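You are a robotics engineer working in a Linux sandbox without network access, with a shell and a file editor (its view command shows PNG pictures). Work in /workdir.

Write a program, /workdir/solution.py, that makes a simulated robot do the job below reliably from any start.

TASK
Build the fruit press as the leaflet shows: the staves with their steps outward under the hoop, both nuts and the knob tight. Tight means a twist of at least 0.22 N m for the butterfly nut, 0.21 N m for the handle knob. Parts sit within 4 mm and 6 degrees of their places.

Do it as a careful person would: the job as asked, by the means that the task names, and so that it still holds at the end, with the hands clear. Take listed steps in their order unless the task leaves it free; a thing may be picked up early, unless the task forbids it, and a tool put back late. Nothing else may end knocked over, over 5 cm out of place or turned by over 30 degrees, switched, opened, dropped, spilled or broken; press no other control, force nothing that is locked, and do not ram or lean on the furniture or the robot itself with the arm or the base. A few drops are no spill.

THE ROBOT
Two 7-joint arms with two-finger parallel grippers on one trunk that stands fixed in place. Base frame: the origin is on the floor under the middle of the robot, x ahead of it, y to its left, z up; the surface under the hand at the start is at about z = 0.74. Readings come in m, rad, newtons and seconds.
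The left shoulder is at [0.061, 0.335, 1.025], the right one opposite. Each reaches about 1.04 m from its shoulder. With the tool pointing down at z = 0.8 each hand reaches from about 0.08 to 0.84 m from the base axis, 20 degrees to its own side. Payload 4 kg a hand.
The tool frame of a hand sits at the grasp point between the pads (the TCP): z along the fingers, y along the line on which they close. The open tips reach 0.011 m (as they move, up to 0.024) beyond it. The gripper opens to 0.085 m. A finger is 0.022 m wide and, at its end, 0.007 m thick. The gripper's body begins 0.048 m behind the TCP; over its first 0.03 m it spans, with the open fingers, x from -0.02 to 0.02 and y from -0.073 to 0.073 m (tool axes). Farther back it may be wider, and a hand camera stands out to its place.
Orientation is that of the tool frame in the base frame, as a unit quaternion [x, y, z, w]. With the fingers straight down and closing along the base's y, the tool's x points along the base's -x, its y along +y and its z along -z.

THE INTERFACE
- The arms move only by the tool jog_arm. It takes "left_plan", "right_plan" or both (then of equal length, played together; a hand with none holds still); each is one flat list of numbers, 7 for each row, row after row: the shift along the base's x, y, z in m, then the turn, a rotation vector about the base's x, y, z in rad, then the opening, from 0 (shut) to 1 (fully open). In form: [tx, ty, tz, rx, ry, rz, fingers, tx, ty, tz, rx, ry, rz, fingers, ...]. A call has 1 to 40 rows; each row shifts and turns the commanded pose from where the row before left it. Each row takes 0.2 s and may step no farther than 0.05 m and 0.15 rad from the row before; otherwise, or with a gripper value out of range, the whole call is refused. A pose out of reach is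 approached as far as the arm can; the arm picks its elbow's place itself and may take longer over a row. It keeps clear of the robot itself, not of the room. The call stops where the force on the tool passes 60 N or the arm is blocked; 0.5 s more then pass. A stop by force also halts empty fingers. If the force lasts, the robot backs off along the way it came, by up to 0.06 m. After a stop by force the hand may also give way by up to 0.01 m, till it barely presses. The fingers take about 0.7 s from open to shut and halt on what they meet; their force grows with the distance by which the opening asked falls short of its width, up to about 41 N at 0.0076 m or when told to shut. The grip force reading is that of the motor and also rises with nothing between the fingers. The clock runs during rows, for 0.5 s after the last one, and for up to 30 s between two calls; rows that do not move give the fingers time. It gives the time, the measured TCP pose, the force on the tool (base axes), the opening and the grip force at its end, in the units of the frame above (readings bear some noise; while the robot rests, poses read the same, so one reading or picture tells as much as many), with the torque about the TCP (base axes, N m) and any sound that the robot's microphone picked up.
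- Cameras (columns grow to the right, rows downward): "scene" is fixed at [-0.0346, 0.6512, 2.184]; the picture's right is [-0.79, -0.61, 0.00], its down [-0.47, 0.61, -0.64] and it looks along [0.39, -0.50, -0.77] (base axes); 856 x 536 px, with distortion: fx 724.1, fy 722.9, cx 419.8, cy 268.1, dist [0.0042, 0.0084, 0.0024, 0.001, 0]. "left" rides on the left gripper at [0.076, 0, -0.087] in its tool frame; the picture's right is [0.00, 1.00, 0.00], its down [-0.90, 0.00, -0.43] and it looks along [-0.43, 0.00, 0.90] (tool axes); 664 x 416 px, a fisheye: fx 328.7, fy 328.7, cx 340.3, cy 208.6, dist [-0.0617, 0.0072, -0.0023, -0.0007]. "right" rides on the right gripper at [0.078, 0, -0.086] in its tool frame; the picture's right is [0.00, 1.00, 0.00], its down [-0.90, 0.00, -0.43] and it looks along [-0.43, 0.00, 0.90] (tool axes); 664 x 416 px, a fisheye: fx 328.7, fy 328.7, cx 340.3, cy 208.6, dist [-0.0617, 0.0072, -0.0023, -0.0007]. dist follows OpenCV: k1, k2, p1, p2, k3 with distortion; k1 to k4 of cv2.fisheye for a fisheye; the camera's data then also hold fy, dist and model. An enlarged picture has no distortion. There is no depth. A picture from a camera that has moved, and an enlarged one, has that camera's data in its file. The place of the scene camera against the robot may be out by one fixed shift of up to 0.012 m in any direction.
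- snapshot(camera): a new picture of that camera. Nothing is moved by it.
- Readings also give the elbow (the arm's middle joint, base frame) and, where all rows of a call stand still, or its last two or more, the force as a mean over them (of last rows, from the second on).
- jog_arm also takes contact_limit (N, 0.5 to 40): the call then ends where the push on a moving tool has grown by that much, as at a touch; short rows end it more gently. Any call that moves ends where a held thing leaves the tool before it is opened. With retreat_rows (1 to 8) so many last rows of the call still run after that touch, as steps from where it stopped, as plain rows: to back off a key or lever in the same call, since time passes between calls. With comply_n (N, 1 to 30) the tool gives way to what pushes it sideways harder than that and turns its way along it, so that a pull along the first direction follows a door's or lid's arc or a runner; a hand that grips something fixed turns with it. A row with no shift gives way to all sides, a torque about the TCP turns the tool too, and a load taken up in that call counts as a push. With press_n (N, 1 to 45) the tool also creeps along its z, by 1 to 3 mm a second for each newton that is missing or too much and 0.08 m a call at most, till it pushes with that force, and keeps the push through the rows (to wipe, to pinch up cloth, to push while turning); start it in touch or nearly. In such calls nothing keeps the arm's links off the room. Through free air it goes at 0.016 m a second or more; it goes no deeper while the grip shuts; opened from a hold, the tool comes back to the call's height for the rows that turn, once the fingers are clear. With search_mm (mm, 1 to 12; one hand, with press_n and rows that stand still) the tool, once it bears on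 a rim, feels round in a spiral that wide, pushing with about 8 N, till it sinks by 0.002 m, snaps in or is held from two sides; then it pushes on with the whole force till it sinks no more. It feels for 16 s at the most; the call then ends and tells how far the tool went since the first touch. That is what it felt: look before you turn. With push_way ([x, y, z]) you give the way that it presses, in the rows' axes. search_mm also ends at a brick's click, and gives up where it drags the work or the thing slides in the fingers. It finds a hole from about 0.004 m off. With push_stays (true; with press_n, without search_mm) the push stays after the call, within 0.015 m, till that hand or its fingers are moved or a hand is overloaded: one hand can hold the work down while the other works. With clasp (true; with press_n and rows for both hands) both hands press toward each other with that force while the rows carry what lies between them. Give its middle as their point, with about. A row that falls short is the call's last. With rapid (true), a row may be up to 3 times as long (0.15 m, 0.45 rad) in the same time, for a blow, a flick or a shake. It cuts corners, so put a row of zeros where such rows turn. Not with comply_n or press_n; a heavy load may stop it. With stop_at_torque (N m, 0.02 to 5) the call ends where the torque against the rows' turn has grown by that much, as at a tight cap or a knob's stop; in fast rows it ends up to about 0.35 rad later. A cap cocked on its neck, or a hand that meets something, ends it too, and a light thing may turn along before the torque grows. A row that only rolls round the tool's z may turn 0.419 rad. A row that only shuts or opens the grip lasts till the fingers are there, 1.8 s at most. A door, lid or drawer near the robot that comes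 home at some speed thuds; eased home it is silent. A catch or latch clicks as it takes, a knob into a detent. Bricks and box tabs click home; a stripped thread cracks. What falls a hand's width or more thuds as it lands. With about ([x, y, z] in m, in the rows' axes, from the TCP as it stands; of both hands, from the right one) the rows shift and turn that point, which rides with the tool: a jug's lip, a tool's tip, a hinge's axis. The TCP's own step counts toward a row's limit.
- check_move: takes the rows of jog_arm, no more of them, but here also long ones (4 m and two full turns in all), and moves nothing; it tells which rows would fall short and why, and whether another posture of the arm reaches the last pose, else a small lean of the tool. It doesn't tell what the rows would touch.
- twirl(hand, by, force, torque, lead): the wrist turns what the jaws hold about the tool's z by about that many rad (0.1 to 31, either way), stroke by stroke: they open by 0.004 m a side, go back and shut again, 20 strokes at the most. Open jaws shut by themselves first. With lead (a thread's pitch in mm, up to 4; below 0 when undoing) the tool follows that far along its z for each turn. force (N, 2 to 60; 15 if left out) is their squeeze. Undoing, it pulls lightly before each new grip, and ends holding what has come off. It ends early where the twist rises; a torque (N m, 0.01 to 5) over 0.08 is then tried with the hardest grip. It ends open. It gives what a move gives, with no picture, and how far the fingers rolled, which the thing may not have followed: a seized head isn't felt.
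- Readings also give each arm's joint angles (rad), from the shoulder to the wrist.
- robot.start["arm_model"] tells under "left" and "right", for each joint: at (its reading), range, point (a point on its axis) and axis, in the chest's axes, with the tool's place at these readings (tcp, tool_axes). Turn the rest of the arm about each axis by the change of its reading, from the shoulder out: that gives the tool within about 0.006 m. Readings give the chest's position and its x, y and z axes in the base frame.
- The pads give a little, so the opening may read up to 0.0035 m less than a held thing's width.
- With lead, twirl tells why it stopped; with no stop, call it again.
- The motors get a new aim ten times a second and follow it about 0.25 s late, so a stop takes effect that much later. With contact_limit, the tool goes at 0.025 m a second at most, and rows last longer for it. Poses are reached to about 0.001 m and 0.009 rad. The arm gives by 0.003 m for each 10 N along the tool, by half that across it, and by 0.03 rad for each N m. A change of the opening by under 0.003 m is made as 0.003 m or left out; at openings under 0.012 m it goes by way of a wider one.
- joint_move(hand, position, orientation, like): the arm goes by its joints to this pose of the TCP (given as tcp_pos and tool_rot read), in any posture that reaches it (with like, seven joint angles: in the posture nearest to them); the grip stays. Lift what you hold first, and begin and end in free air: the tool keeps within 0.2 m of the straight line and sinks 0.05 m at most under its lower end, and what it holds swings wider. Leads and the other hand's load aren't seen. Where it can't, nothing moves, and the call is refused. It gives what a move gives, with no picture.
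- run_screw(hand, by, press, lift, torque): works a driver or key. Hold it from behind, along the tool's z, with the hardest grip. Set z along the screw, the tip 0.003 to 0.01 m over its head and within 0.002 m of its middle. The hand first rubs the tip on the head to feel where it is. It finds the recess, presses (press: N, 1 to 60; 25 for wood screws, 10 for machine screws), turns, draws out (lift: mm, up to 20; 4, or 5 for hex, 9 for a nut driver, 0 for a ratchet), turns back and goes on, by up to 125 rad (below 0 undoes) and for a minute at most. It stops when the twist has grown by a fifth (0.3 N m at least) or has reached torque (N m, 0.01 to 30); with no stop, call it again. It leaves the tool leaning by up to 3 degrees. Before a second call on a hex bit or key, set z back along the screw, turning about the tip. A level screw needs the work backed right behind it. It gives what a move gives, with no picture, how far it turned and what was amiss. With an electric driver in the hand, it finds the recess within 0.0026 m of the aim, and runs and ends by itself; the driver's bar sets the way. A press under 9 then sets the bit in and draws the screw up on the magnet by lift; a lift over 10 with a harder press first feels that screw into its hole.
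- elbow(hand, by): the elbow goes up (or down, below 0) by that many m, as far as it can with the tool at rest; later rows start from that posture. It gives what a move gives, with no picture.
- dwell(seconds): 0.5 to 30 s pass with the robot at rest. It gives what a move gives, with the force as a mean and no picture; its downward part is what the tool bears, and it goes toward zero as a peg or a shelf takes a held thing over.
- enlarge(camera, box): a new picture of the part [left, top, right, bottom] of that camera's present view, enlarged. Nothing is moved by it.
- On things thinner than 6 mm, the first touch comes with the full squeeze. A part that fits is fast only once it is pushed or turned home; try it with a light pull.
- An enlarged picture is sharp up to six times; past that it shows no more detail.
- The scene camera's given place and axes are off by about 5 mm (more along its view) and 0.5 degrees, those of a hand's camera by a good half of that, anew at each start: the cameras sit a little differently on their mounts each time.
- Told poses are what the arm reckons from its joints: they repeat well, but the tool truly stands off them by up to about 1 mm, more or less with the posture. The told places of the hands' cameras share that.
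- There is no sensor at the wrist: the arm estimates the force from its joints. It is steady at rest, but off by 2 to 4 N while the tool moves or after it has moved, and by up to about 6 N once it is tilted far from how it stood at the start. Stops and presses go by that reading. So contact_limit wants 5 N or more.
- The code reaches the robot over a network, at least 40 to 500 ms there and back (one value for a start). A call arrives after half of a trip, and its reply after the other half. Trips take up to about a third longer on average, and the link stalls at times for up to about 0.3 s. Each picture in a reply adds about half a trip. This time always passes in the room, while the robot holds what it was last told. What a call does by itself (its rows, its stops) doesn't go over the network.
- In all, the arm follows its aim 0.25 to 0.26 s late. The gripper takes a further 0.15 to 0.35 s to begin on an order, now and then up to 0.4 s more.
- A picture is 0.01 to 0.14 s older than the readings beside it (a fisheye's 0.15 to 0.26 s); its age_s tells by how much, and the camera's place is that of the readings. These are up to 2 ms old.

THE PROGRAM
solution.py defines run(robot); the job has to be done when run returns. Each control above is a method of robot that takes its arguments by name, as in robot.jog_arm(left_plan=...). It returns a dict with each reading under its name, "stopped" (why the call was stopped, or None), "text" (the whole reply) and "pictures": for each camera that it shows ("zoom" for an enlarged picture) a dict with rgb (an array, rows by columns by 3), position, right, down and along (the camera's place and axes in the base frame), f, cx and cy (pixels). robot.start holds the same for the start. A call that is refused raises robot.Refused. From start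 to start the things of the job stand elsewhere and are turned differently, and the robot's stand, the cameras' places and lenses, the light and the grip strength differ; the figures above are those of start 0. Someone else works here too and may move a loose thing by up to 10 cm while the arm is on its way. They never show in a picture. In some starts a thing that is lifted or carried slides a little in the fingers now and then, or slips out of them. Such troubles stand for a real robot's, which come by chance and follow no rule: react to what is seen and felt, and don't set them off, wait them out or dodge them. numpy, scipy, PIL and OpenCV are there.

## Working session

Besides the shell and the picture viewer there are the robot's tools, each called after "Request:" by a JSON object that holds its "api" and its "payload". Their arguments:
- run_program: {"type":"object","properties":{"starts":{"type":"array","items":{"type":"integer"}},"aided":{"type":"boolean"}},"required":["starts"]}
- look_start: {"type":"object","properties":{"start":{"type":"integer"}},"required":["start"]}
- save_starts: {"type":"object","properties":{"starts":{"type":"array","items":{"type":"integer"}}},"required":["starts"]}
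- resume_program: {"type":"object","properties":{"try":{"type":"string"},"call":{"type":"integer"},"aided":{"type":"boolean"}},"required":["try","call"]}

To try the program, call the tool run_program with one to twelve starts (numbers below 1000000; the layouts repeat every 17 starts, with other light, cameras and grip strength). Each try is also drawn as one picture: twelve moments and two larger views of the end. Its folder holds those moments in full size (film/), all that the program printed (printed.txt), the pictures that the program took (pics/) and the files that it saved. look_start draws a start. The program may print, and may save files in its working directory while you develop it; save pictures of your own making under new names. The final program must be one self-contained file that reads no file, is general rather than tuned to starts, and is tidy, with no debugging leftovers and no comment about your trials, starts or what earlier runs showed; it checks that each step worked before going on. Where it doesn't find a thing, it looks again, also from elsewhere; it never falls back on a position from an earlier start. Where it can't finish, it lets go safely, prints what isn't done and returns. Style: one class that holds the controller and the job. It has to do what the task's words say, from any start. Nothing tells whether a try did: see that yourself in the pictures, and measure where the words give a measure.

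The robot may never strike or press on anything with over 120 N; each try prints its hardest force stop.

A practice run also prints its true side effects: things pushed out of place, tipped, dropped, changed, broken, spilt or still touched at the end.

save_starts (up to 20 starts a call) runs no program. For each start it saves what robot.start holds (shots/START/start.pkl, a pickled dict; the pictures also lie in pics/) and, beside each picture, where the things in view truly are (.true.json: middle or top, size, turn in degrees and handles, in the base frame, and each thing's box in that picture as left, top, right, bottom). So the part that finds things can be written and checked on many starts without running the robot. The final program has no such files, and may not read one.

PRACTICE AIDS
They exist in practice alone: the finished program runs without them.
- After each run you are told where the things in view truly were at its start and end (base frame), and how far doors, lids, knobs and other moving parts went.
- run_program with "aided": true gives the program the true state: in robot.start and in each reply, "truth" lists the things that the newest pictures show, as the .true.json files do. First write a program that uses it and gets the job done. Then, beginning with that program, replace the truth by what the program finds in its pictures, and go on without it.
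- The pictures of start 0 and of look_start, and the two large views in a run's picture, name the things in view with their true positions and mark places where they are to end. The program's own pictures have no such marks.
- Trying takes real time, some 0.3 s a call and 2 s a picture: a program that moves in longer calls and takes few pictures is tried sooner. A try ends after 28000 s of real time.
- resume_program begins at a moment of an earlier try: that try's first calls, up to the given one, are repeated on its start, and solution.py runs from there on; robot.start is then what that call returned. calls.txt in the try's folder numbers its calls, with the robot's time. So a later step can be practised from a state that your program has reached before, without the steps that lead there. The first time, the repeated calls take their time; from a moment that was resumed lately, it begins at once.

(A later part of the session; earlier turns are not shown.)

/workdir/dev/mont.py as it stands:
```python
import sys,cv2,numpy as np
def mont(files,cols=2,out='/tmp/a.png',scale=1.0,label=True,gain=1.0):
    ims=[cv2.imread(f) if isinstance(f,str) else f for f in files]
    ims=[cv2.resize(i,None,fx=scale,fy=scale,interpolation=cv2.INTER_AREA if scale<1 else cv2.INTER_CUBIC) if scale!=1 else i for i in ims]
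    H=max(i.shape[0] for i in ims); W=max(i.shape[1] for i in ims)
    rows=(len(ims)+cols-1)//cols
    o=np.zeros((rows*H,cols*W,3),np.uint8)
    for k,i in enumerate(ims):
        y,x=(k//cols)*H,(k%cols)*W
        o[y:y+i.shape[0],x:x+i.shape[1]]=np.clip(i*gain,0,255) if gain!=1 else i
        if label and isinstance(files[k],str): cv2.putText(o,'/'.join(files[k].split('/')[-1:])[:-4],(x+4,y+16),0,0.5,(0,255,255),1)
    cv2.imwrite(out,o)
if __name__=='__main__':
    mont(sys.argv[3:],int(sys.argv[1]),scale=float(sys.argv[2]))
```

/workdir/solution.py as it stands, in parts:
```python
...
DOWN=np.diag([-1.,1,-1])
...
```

```bash
cd /workdir; cat > dev/vis0.py <<'EOF'
import numpy as np, cv2, pickle
from scipy.spatial import ConvexHull
from scipy.spatial.transform import Rotation as Rot
MM=1e-3
def frame(p=(0,0,0),R=None):
    T=np.eye(4); T[:3,3]=p
    if R is not None: T[:3,:3]=R
    return T
def turn(v): return Rot.from_rotvec(v).as_matrix()
def flat(x,y,z,yaw): return frame((x,y,z),turn((0,0,yaw)))
def nudge(v): return frame(v[:3],turn(v[3:]))
def apply(T,P): return P@T[:3,:3].T+T[:3,3]
inv=np.linalg.inv
def unit(v): return v/np.maximum(np.linalg.norm(v,axis=-1,keepdims=True),1e-12)
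MOUNT=frame((0.0764,0,-0.0863),np.array([[0,1,0],[-0.9026,0,-0.4305],[-0.4305,0,0.9026]]).T)
MOUNT[:3,:3]=Rot.from_matrix(MOUNT[:3,:3]).as_matrix()
def rect(x0,x1,y0,y1,z): return np.array([[x0,y0,z],[x1,y0,z],[x1,y1,z],[x0,y1,z]],float)*MM
def disc(r,z,x=0,y=0,n=48,a0=0):
    a=np.arange(n)*2*np.pi/n+a0
    return np.stack([x+r*np.cos(a),y+r*np.sin(a),0*a+z],1)*MM
def loft(*secs,hole=False,solid=True,rims=None,sides=True,T=None,tag=0):
    """edges of a body through cross-sections (ccw, bottom up). hole: faces look inward"""
    S=np.array(secs); 
    if T is not None: S=apply(T,S)
    nx=np.roll(S,-1,1)
    F=unit(np.cross(nx[:-1]-S[:-1]+nx[1:]-S[1:],S[1:]-S[:-1]+nx[1:]-nx[:-1]))*(-1 if hole else 1)
    up=unit(np.cross(S[-1,1]-S[-1,0],S[-1,2]-S[-1,1])); n=S.shape[1]
    Fz=np.concatenate([np.tile(-up,(1,n,1)),F,np.tile(up,(1,n,1))])
    E=[]
    for k in range(len(S)):
        if rims is None or k in rims:
            E.append(np.hstack([S[k],nx[k],Fz[k],Fz[k+1],np.zeros((n,1)),np.full((n,1),tag)]))
    if sides:
        for k in range(len(S)-1):
            E.append(np.hstack([S[k],S[k+1],F[k],np.roll(F[k],1,0),np.full((n,1),float(n>8)),np.full((n,1),tag)]))
    pts=S.reshape(-1,3)
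    return dict(E=np.vstack(E) if E else np.zeros((0,14)),pts=pts if solid and not hole else None)
def box(x0,x1,y0,y1,z0,z1,**k): return loft(rect(x0,x1,y0,y1,z0),rect(x0,x1,y0,y1,z1),**k)
def lathe(prof,x=0,y=0,n=48,a0=0,**k): return loft(*[disc(r,z,x,y,n,a0) for r,z in prof],**k)
def build(parts,spacing=2.0,counts=None,hull=True):
    E=np.vstack([p['E'] for p in parts])
    L=np.linalg.norm(E[:,3:6]-E[:,:3],axis=1)
    if counts is None: counts=np.maximum(1,np.round(L/(spacing*MM))).astype(int)
    idx=np.repeat(np.arange(len(E)),counts)
    f=(np.arange(len(idx))-np.repeat(np.cumsum(counts)-counts,counts)+.5)/counts[idx]
    e=E[idx]
    m=dict(P=e[:,:3]+f[:,None]*(e[:,3:6]-e[:,:3]),T=unit(e[:,3:6]-e[:,:3]),n1=e[:,6:9],n2=e[:,9:12],smooth=e[:,12]>0,tag=e[:,13],counts=counts,hulls=[])
    if hull:
        for p in parts:
            if p['pts'] is not None:
                m['hulls'].append(np.unique(np.round(ConvexHull(p['pts']).equations,6),axis=0))
    return m
def hidden(hulls,P,C):
    d=C-P; P=P+unit(d)*3e-4; out=np.zeros(len(P),bool)
    for H in hulls:
        a=P@H[:,:3].T+H[:,3]+1e-4; b=d@H[:,:3].T
        b=np.where(np.abs(b)<1e-12,1e-12,b); t=-a/b
        out|=np.maximum(np.where(b<0,t,-9).max(1),0)<np.minimum(np.where(b>0,t,9).min(1),1)
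    return out
def visible(m,C):
    v=unit(C-m['P']); a=(m['n1']*v).sum(1); b=(m['n2']*v).sum(1)
    ok=np.where(m['smooth'],(a>0)!=(b>0),(a>0.02)|(b>0.02))
    i=np.flatnonzero(ok)
    return i[~hidden(m['hulls'],m['P'][i],C)]
def project(v,Pc):
    z=Pc[...,2]; xy=Pc[...,:2]
    if v.get('model')=='fisheye':
        r=np.linalg.norm(xy,axis=-1); th=np.arctan2(r,z); k=v['dist']; t2=th*th
        s=th*(1+t2*(k[0]+t2*(k[1]+t2*(k[2]+t2*k[3]))))/np.maximum(r,1e-9)
    else: s=1/np.maximum(z,1e-4)
    return xy*s[...,None]*v['f']+[v['cx'],v['cy']]
def load(path):
    v=pickle.load(open(path+'.pkl','rb')); v['bgr']=cv2.imread(path+'.png'); v['name']=path
    v['told']=frame(v['position'],Rot.from_matrix(np.stack([v['right'],v['down'],v['along']],1)).as_matrix())
    g=np.log(cv2.GaussianBlur(v['bgr'].astype(np.float32),(0,0),0.8)+20)
    v['feat']=np.dstack([g.mean(2),1.5*(g[...,2]-g[...,1]),1.5*(g[...,1]-g[...,0])]).astype(np.float32)
    return v
def ray(v,T,px): return T[:3,3],unit(T[:3,:3]@np.array([(px[0]-v['cx'])/v['f'],(px[1]-v['cy'])/v['f'],1]))
def profiles(v,uv,nrm,rng):
    s=np.arange(-rng-1,rng+2,dtype=np.float32); tg=nrm[:,::-1]*[1,-1]; acc=0
    for o in(-2,0,2):
        q=(uv[:,None]+s[None,:,None]*nrm[:,None]+o*tg[:,None]).astype(np.float32)
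        acc=acc+cv2.remap(v['feat'],q[...,0],q[...,1],cv2.INTER_LINEAR,borderMode=cv2.BORDER_REPLICATE)
    return np.linalg.norm(acc[:,2:]-acc[:,:-2],axis=2)/3
def peaks(g,rng,thr=0.03,sig=None):
    s=np.arange(-rng,rng+1); pk=np.zeros_like(g,bool); pk[:,1:-1]=(g[:,1:-1]>=g[:,:-2])&(g[:,1:-1]>g[:,2:])&(g[:,1:-1]>thr)
    sc=np.where(pk,np.sqrt(g),0)*np.exp(-.5*(s/(sig or rng*.6))**2); j=sc.argmax(1); ok=sc.max(1)>0; j=np.clip(j,1,g.shape[1]-2); i=np.arange(len(g))
    a,b,c=g[i,j-1],g[i,j],g[i,j+1]
    return s[j]+np.clip(.5*(a-c)/np.minimum(a-2*b+c,-1e-9),-.5,.5),ok,b
def samples(v,m,Tco,extra=()):
    """Tco: object in camera frame; extra: (hulls, T camera<-their frame)"""
    i=visible(m,inv(Tco)[:3,3]); Pc=apply(Tco,m['P'][i])
    for H,T in extra:
        Ti=inv(T); k=~hidden(H,apply(Ti,Pc),Ti[:3,3]); i,Pc=i[k],Pc[k]
    uv=project(v,Pc); t=project(v,Pc+1e-4*m['T'][i]@Tco[:3,:3].T)-uv
    h,w=v['bgr'].shape[:2]; k=(uv[:,0]>4)&(uv[:,0]<w-5)&(uv[:,1]>4)&(uv[:,1]<h-5)&(Pc[:,2]>0.02)&(np.linalg.norm(t,axis=1)>0.25e-4*v['f']/np.maximum(Pc[:,2],.01))
    t=unit(t[k]); return i[k],uv[k],t[:,::-1]*[-1,1]
def overlay(v,uvs,scale=1,crop=None):
    im=v['bgr']; o=np.zeros(2)
    if crop: im=im[crop[1]:crop[3],crop[0]:crop[2]]; o=np.array(crop[:2])
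    im=cv2.resize(im,None,fx=scale,fy=scale,interpolation=cv2.INTER_CUBIC)
    for uv,col in uvs:
        for u in uv: cv2.circle(im,tuple(np.round(((u-o+.5)*scale-.5)*16).astype(int)),12,col,-1,cv2.LINE_AA,4)
    return im
def bundle(P,free,obs,make,schedule,verbose=True,priors={}):
    """P: dict of params; obs: list of (view, model name, fn(P)->Tco, occluder fn or None); make(P,name)->parts"""
    names=sorted({o[1] for o in obs}); P0=dict(P)
    for rng in schedule:
        ms={n:build(*make(P,n)) for n in names}; D=[]
        for v,n,fT,oc in obs:
            i,uv,nr=samples(v,ms[n],fT(P),oc(P) if oc else ())
            if len(i)==0: D.append((i,uv,nr,np.zeros(0))); continue
            d,ok,g=peaks(profiles(v,uv,nr,rng),rng)
            D.append((i[ok],uv[ok]+d[ok,None]*nr[ok],nr[ok],np.minimum(g[ok]/.15,1)))
        def res(P,shape=True):
            mm={n:build(*make(P,n),counts=ms[n]['counts'],hull=False) for n in names} if shape else ms
            return np.concatenate([((project(v,apply(fT(P),mm[n]['P'][i]))-uv)*nr).sum(1) for (v,n,fT,oc),(i,uv,nr,w) in zip(obs,D)])
        r=res(P); w0=np.concatenate([d[3] for d in D]); J=[]
        for k in free:
            Q=dict(P); Q[k]+=1e-2; J.append((res(Q,not k.startswith('_'))-r)/1e-2)
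        J=np.array(J).T; dx=np.zeros(len(free))
        pw=np.array([1/priors.get(k,30.)**2 for k in free])*25; pr=np.array([P[k]-P0[k] for k in free])
        for it in range(8):
            e=r+J@dx; w=w0/(1+(e/max(0.6,rng/6))**2)**1.5
            H=J.T@(J*w[:,None])+np.diag(pw); dx=-np.linalg.solve(H,J.T@(w*r)+pw*pr)
        for k,x in zip(free,dx): P[k]+=x
        e=r+J@dx
        if verbose: print('rng',rng,'n',len(e),'med',np.round(np.median(np.abs(e)),2),'in1',np.round((np.abs(e)<1).mean(),2),'maxstep',np.round(np.abs(dx).max(),2))
    return P
def six(P,k): return nudge(np.array([P['_'+k+c] for c in 'xyzabc'])*1e-3)
def add6(P,k,val=None):
    for j,c in enumerate('xyzabc'): P['_'+k+c]=0. if val is None else val[j]
    return ['_'+k+c for c in 'xyzabc']
EOF
cat > dev/tri.py <<'EOF'
from vis0 import *
def tri(obs,Tobj,corr={}):
    A=0;b=0;rs=[]
    for v,px in obs:
        c,d=ray(v,v['told']@corr.get(v['hand'],np.eye(4)),px); M=np.eye(3)-np.outer(d,d); A=A+M; b=b+M@c; rs.append((c,M))
    X=np.linalg.solve(A,b)
    return np.round(apply(inv(Tobj),X)*1000,1),np.round([np.linalg.norm(M@(X-c))*1000 for c,M in rs],1)
EOF
cd dev; python3 - <<'EOF'
from tri import *
V={n:load('../runs/004_start12/'+n) for n in ['b0','b1','b2','b3','b4']}
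T=flat(0.6283,0.0355,0.74,np.radians(3))
def q(n,x,y):
    k=int(n[1]); return V[n],((x-531*(k%3))/.8,(y-531*(k//3))/.8)
print('stud top near',tri([q('b0',506,121),q('b2',1350,309),q('b4',803,968)],T))
print('shoulder near',tri([q('b0',466,122),q('b2',1347,238),q('b4',801,686)],T))
print('spout corner',tri([q('b0',253,229),q('b1',759,122),q('b2',1186,216)],T))
print('spout corner2',tri([q('b0',253,263),q('b1',727,146),q('b2',1193,246)],T))
print('foot corner',tri([q('b0',376,110),q('b1',946,146),q('b2',1308,73)],T))
print('foot corner2',tri([q('b0',423,110),q('b1',964,173),q('b2',1372,71)],T))
print('slot corner',tri([q('b0',317,236),q('b1',778,208),q('b3',106,675)],T))
print('slot corner',tri([q('b0',318,271),q('b1',812,191),q('b3',176,607)],T))
EOF
```

```text
stud top near (array([-98.1,  -0.6, 179.1]), array([0.3, 0.2, 0.4]))
shoulder near (array([-98.6,  -1.5, 141.1]), array([1.5, 1.2, 1.1]))
spout corner (array([ -14.6, -118.2,   14.3]), array([1.4, 1.3, 0.1]))
spout corner2 (array([  12.7, -118.7,   17.5]), array([0.8, 0.6, 0.5]))
foot corner (array([-110.9,  -19.6,    3.1]), array([0.9, 1.2, 0.6]))
foot corner2 (array([-111.3,   18. ,   -2.7]), array([2.8, 4.2, 3.2]))
slot corner (array([  1.4, -65.9,  36.9]), array([16.1,  7.8, 10.3]))
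slot corner (array([ -9. , -65.2,  43.6]), array([20.1, 10.2, 11.1]))
```

```bash
cd /workdir/dev; cat > models0.py <<'EOF'
from vis0 import *
D=dict(rimR=86,rimr=82.5,rimz=22,rimR0=85,wR=75,wr=40,wz=30,sr0=47,sr1=61,sw=16,ch=1.2,chz=1.5,ftw=20,ftx=112,ftz=4,px=98,pr=7,pz=142,str_=4,stz=178,spw=13,spy=117,spz=16,spz0=8,spi=10,bossr=11,bossz=26,
 # fingers
 fy=42.5,ft=7,fx=11,ftip=11,fback=-26,
 # hoop
 hR=62,hr=58.5,hz=16,lw=6.5,lz0=2,lz1=14,lx=84,
 # beam
 bl=112,bw=14,bz0=42,bz1=62,dR=46,dz=10,holeR=4.5,hexr=13,hexz=69,colR=10,colz0=82,colz1=85,sq=5,sqz=97,bsr=4,bsz=112,
 # handle
 gR=13,gz=12,gs=5.3,ge=58,ger=9,gez=9,ger2=6.5,gw=6,gaz=10,gaz0=2,
 # nut
 nR=9,nr=7.3,nz=11,nh=4.2,nt=2,nx=19,nzt=21,nx1=13.5,nz2=14,nx2=14,nz3=5,nz4=3,
 # rack, stave
 rl=95,rw=16,rz=20,pitch=36,vw=14,vy0=-5.5,vy1=5.5,vstep=78,vy2=-1.5,vz2=93,vy3=3.5,vw3=11.5,vz=102,vz0=5,
 )
def stave(P,T=None,tag=0):
    g=P
    return [box(-g['vw'],g['vw'],g['vy0'],g['vy1'],0,g['vstep'],T=T,tag=tag),
            loft(rect(-g['vw'],g['vw'],g['vy2'],g['vy1'],g['vstep']),rect(-g['vw'],g['vw'],g['vy2'],g['vy1'],g['vz2']),rect(-g['vw3'],g['vw3'],g['vy3'],g['vy1'],g['vz']),T=T,rims=(1,2),tag=tag)]
def make(P,n):
    g=P
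    if n=='basin':
        o=[lathe([(g['rimR0'],0),(g['rimR'],g['rimz'])],n=96),lathe([(g['rimr'],5),(g['rimr'],g['rimz'])],n=96,hole=True,rims=(1,),sides=False),
           lathe([(g['wR'],5),(g['wR'],g['wz'])],n=96,rims=(1,),sides=False),lathe([(g['wr'],5),(g['wr'],g['wz'])],hole=True,rims=(1,),sides=False)]
        for k in range(10):
            o.append(loft(rect(g['sr0']+g['ch'],g['sr1']-g['ch'],-g['sw']+g['ch'],g['sw']-g['ch'],g['wz']-g['chz']),rect(g['sr0'],g['sr1'],-g['sw'],g['sw'],g['wz']),hole=True,rims=(1,),sides=False,T=flat(0,0,0,np.radians(18+36*k))))
        for a in(0,np.pi):
            T=flat(0,0,0,a)
            o+=[box(80,g['ftx'],-g['ftw'],g['ftw'],0,g['ftz'],T=T,rims=(1,),sides=False),lathe([(g['bossr'],4),(g['bossr'],g['bossz'])],g['px'],n=16,T=T,rims=(),sides=False),
                lathe([(g['pr'],g['bossz']),(g['pr'],g['pz'])],g['px'],n=24,T=T,rims=(1,)),lathe([(g['str_'],g['pz']),(g['str_'],g['stz']-1),(g['str_']-.8,g['stz'])],g['px'],n=24,T=T,rims=(2,))]
        o.append(box(-g['spw'],g['spw'],-g['spy'],-84,g['spz0'],g['spz'],rims=(1,),sides=False))
        return o,2.5
    if n=='fingers':
        return [box(-g['fx'],g['fx'],g['fy'],g['fy']+g['ft'],g['fback'],g['ftip'],rims=(1,)),box(-g['fx'],g['fx'],-g['fy']-g['ft'],-g['fy'],g['fback'],g['ftip'],rims=(1,))],1.
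    if n=='hoop':
        return [lathe([(g['hR'],0),(g['hR'],g['hz'])],n=96,solid=False),lathe([(g['hr'],0),(g['hr'],g['hz'])],n=96,hole=True,sides=False),
                box(-g['lw'],g['lw'],g['hR'],g['lx'],g['lz0'],g['lz1']),box(-g['lw'],g['lw'],-g['lx'],-g['hR'],g['lz0'],g['lz1'])],2.
    if n=='beam':
        return [box(-g['bl'],g['bl'],-g['bw'],g['bw'],g['bz0'],g['bz1']),lathe([(g['dR'],0),(g['dR'],g['dz'])]),
                lathe([(g['holeR'],g['bz0']),(g['holeR'],g['bz1'])],g['px'],n=24,hole=True,rims=(1,),sides=False),lathe([(g['holeR'],g['bz0']),(g['holeR'],g['bz1'])],-g['px'],n=24,hole=True,rims=(1,),sides=False),
                lathe([(g['hexr'],g['bz1']),(g['hexr'],g['hexz'])],n=6,a0=np.pi/6),lathe([(6,g['hexz']),(6,g['colz0'])],n=16,rims=(),sides=False),lathe([(g['colR'],g['colz0']),(g['colR'],g['colz1'])],n=32),
                box(-g['sq'],g['sq'],-g['sq'],g['sq'],g['colz1'],g['sqz']),lathe([(g['bsr'],g['sqz']),(g['bsr'],g['bsz']-1),(g['bsr']-.8,g['bsz'])],n=24,rims=(2,))],1.5
    if n=='handle':
        o=[lathe([(g['gR'],0),(g['gR'],g['gz'])],n=32),box(-g['gs'],g['gs'],-g['gs'],g['gs'],0,g['gz'],hole=True,rims=(1,),sides=False)]
        for a in(0,np.pi):
            T=flat(0,0,0,a)
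            o+=[lathe([(g['ger2'],0),(g['ger'],12-g['gez']),(g['ger'],g['gez']),(g['ger2'],12)],g['ge'],n=24,T=T,rims=(1,2,3)),box(10,g['ge'],-g['gw'],g['gw'],g['gaz0'],g['gaz'],T=T)]
        return o,1.
    if n=='nut':
        o=[lathe([(g['nR'],0),(g['nr'],g['nz'])],n=32),lathe([(g['nh'],0),(g['nh'],g['nz'])],n=24,hole=True,rims=(1,),sides=False)]
        pr=np.array([(7,g['nz4']),(g['nx2'],g['nz3']),(g['nx'],g['nz2']),(g['nx'],g['nzt']),(g['nx1'],g['nzt']),(7,g['nz'])])
        for a in(0,np.pi):
            o.append(loft(*[np.stack([pr[:,0],0*pr[:,0]+y,pr[:,1]],1)*MM for y in(g['nt'],-g['nt'])],T=flat(0,0,0,a)))
        return o,.7
    if n=='rack': return [box(-g['rl'],g['rl'],-g['rw'],g['rw'],0,g['rz'])],2.
    if n=='stave': return stave(P),1.5
    if n=='full':
        o=[box(-g['rl'],g['rl'],-g['rw'],g['rw'],0,g['rz'])]
        for k in range(5): o+=stave(P,flat((k-2)*g['pitch']*MM,0,g['vz0']*MM,0))
        return o,2.
EOF
cat > fit1.py <<'EOF'
from models0 import *
from mont import mont
P=dict(D)
V=[load('../runs/004_start12/'+n) for n in ['b0','b1','b2','b3','b4']]
W=[load('../runs/003_start12/'+n) for n in ['b0','b1','b2']]
fr=add6(P,'right')+add6(P,'left'); add6(P,'B'); T0=flat(0.6283,0.0355,0.74,np.radians(3))
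def cam(P,v): return v['told']@six(P,v['hand'])
fh=build(*make(P,'fingers'))['hulls']
obs=[(v,'basin',(lambda P,v=v:inv(cam(P,v))@T0@six(P,'B')),(lambda P,v=v:[(fh,inv(MOUNT@six(P,v['hand'])))])) for v in V+W]
def show(P,obs,out='/tmp/a.png',cols=3,scale=1):
    mont([overlay(v,[(samples(v,build(*make(P,n)),fT(P),oc(P) if oc else ())[1],(0,255,0))]) for v,n,fT,oc in obs],cols,out,scale)
if __name__=='__main__':
    pri={k:3 for k in fr}
    P=bundle(P,fr+['_Bx','_By','_Bc'],obs,make,[16,12],priors=pri)
    dims='rimR rimr rimz rimR0 wR wr wz sr0 sr1 sw ftw ftx ftz px pr pz str_ stz spw spy spz'.split()
    P=bundle(P,fr+['_Bx','_By','_Bc']+dims,obs,make,[10,8,6,4,3],priors=pri)
    print({k:round(float(P[k]),2) for k in fr+['_Bx','_By','_Bc']+dims})
    pickle.dump(P,open('P1.pkl','wb'))
    show(P,[obs[i] for i in (1,2,3,7)],cols=2)
EOF
time python3 fit1.py
```

```text
rng 16 n 9703 med 1.72 in1 0.35 maxstep 3.83
rng 12 n 9710 med 1.38 in1 0.4 maxstep 1.22
rng 10 n 9628 med 0.51 in1 0.71 maxstep 3.65
rng 8 n 9408 med 0.43 in1 0.82 maxstep 0.69
rng 6 n 9253 med 0.41 in1 0.81 maxstep 0.5
rng 4 n 9217 med 0.4 in1 0.82 maxstep 0.72
rng 3 n 9082 med 0.39 in1 0.83 maxstep 0.3
{'_rightx': 1.59, '_righty': -0.51, '_rightz': -0.43, '_righta': -0.46, '_rightb': 1.75, '_rightc': 1.02, '_leftx': -1.46, '_lefty': -1.07, '_leftz': 1.55, '_lefta': -3.48, '_leftb': 4.69, '_leftc': -1.01, '_Bx': -0.87, '_By': 1.23, '_Bc': -1.93, 'rimR': 86.07, 'rimr': 81.99, 'rimz': 23.58, 'rimR0': 81.76, 'wR': 74.56, 'wr': 41.98, 'wz': 26.24, 'sr0': 49.88, 'sr1': 61.2, 'sw': 14.17, 'ftw': 19.95, 'ftx': 112.36, 'ftz': 4.02, 'px': 98.07, 'pr': 6.81, 'pz': 140.49, 'str_': 3.81, 'stz': 178.79, 'spw': 14.94, 'spy': 116.15, 'spz': 16.4}
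real	0m1.685s
user	0m2.352s
sys	0m0.076s
```

View /tmp/a.png

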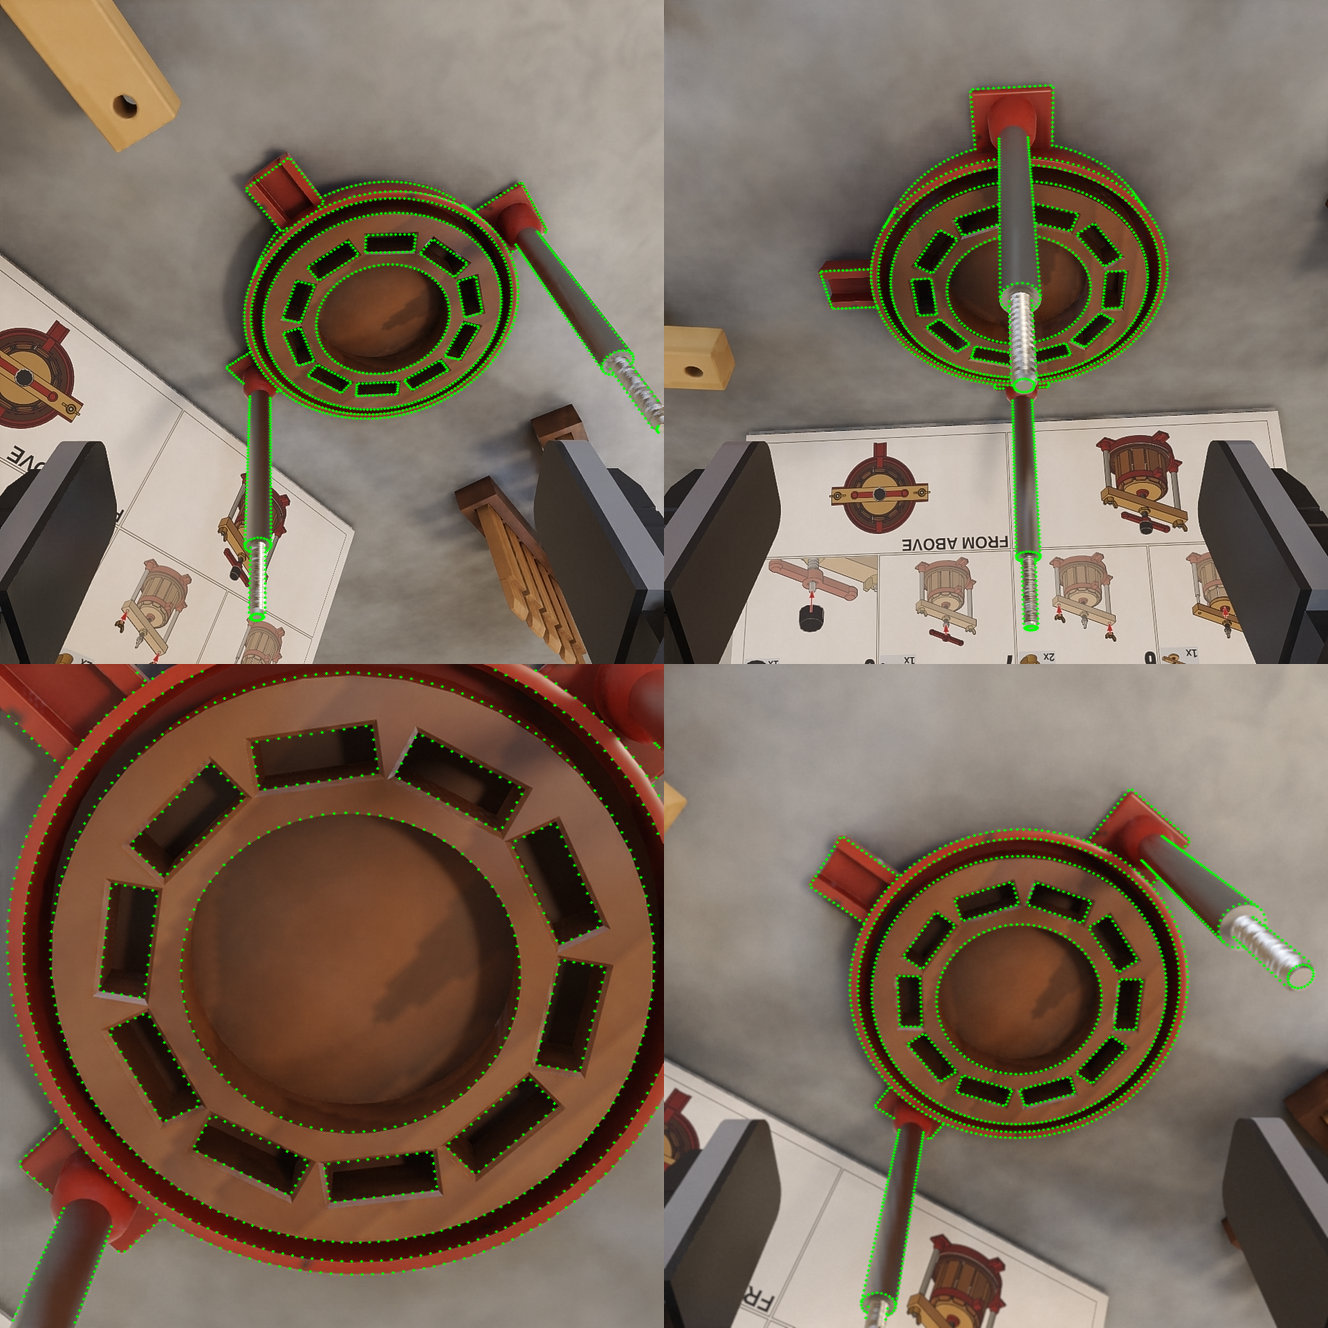

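```bash
cd /workdir; cat > dev/lib0.py <<'EOF'
import numpy as np, cv2, time, pickle
from scipy.spatial.transform import Rotation as Rot
def Rz(a): return Rot.from_rotvec([0,0,a]).as_matrix()
def turn(v): return Rot.from_rotvec(v).as_matrix()
def rv(R): return Rot.from_matrix(R).as_rotvec()
def wrap(a): return (a+np.pi)%(2*np.pi)-np.pi
DOWN0=np.diag([1.,-1,-1]); DOWN=np.diag([-1.,1,-1])
SH={'left':np.array([0.061,0.335,1.025]),'right':np.array([0.061,-0.335,1.025])}
CAM_P=np.array([0.0764,0,-0.0863]); 
CAM_R=np.array([[0,1,0],[-0.9026,0,-0.4305],[-0.4305,0,0.9026]]).T
def split(R):
    z=R[:,2]; ax=np.cross([0,0,-1.],z); s=np.linalg.norm(ax); t=ax/max(s,1e-9)*np.arctan2(s,-z[2])
    x=turn(-t)@R[:,0]; return t,np.arctan2(x[1],x[0])
def azim(h,p,R):
    w=p-0.3095*R[:,2]-SH[h]; return np.arctan2(w[1],w[0])
class Dev:
    def __init__(s,robot):
        s.r=robot; s.last=dict(robot.start); s.open={'left':1.,'right':1.}; s.cmd={h:s.pose(h) for h in SH}
    def upd(s,r):
        for k,v in r.items():
            if k!='pictures': s.last[k]=v
        return r
    def pose(s,h):
        return np.array(s.last[h+'_tcp_pos']), Rot.from_quat(s.last[h+'_tool_rot']).as_matrix()
    def f(s,h): print('   F',s.last[h+'_contact_force'],s.last[h+'_moment'],'w',s.last[h+'_width'],s.last[h+'_gripper_force'],s.last[h+'_tcp_pos'])
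    def grip(s,h,op):
        s.open[h]=op; r=s.upd(s.r.jog_arm(**{h+'_plan':[0,0,0,0,0,0,op]})); s.f(h); return r
    def move(s,h,p,R=None,op=None,step=0.045,rstep=0.14,**kw):
        p0,R0=s.cmd[h]; p=np.array(p,float)
        if R is None: R=R0
        if op is not None: s.open[h]=op
        t0,y0=split(R0); t1,y1=split(R); q7=s.last[h+'_joint angles'][6]
        a0=azim(h,p0,R0); y0=a0-q7+wrap(y0-a0+q7); a1=azim(h,p,R); y1=a1+wrap(y1-a1)
        if abs(abs(y1-y0)-2*np.pi)<0.5: y1=y0+wrap(y1-y0)
        n=int(np.ceil(1.5*max(np.linalg.norm(p-p0)/step,np.hypot(np.linalg.norm(t1-t0),y1-y0)/rstep*1.1,0.6)))
        rows=[];pp,Rp=p0,R0
        for u in np.linspace(0,1,n+1)[1:]:
            u=u*u*(3-2*u); pn=p0+u*(p-p0); Rn=turn(t0+u*(t1-t0))@Rz(y0+u*(y1-y0))@DOWN0
            rows.append([*(pn-pp),*rv(Rn@Rp.T),s.open[h]]); pp,Rp=pn,Rn
        for k in range(0,n,40):
            r=s.upd(s.r.jog_arm(**{h+'_plan':[float(x) for row in rows[k:k+40] for x in row]},**kw))
            if r['stopped']: print('STOPPED',r['stopped']); break
        p1,R1=s.pose(h); e=p1-p; er=rv(R1@R.T)
        s.cmd[h]=(p1,R1) if r['stopped'] or np.linalg.norm(e)>0.003 or np.linalg.norm(er)>0.02 else (p,R)
        print('move',h,np.round(p,4),'err',np.round(e*1000,1),np.round(er*1000),'phi',round(y1-a1,2),'q7',r[h+'_joint angles'][6],'elb',r[h+'_elbow'][2],'t',r['time'])
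        return r
    def view(s,h,target,dist,head,tilt):
        """camera (on the side `head` of the tool) looks at target; tilt = angle of the view from vertical"""
        a=np.radians(tilt)-np.arcsin(0.4305)
        R=Rz(np.radians(head))@turn([0,a,0])@DOWN0
        return np.array(target)-dist*R@CAM_R[:,2]-R@CAM_P,R
    def look(s,h,name,t,dist,head,tilt,half,safe=1.0):
        p,R=s.view(h,t,dist,head,tilt); p0,R0=s.cmd[h]
        if safe>p0[2]+0.005: s.move(h,[p0[0],p0[1],safe])
        if safe>p[2]+0.005: s.move(h,[p[0],p[1],safe],R)
        s.move(h,p,R)
        s.zoom(h,name,[340-half,208-half,340+half,208+half])
    def zoom(s,h,name,box):
        r=s.r.enlarge(camera=h,box=[int(b) for b in box]); p=r['pictures']['zoom']
        s.save(name,p,h); return p
    def snap(s,h,name):
        r=s.r.snapshot(camera=h); p=r['pictures'][h]; s.save(name,p,h); return p
    def save(s,name,p,h):
        d=dict(p); 
        if h!='scene':
            for g in SH: d[g+'_pose']=s.pose(g)
            d['tcp'],d['R']=s.pose(h); d['q']=s.last[h+'_joint angles']; d['cmd']=s.cmd[h]; d['width']=s.last[h+'_width']
        d['hand']=h
        cv2.imwrite(name+'.png',p['rgb'][:,:,::-1]); d.pop('rgb'); pickle.dump(d,open(name+'.pkl','wb'))
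EOF
cat > dev/ex1.py <<'EOF'
def run(robot):
    d=Dev(robot)
    t=[t for t in robot.start['truth'] if t['name']=='press basin'][0]
    a=np.radians(t['yaw']); b=np.array(t['centre'])+Rz(a)@[0,0.015,0]; b[2]=0.77
    pickle.dump((b,a),open('basin.pk','wb'))
    PARK={'left':[0.35,0.50,1.08],'right':[0.35,-0.50,1.08]}
    for h in SH: d.move(h,PARK[h],Rz(np.radians(110))@DOWN0)
    for h in SH:
        az=np.degrees(np.arctan2(*(b-SH[h])[1::-1]))
        for k,(phi,dist,tilt) in enumerate([(140,.31,20),(90,.31,10),(30,.31,30),(-30,.38,25),(-90,.31,10),(-140,.33,35)]):
            d.look(h,f'{h[0]}{k}',b,dist,az+phi,tilt,125,0.96)
        d.move(h,PARK[h],Rz(np.radians(110))@DOWN0)
        d.zoom(h,h[0]+'f',[180,200,500,415])
        d.zoom(h,h[0]+'fa',[165,235,275,345])
        d.zoom(h,h[0]+'fb',[410,235,520,345])
EOF
cat dev/lib0.py dev/ex1.py > solution.py
```

```text
(no output)
```

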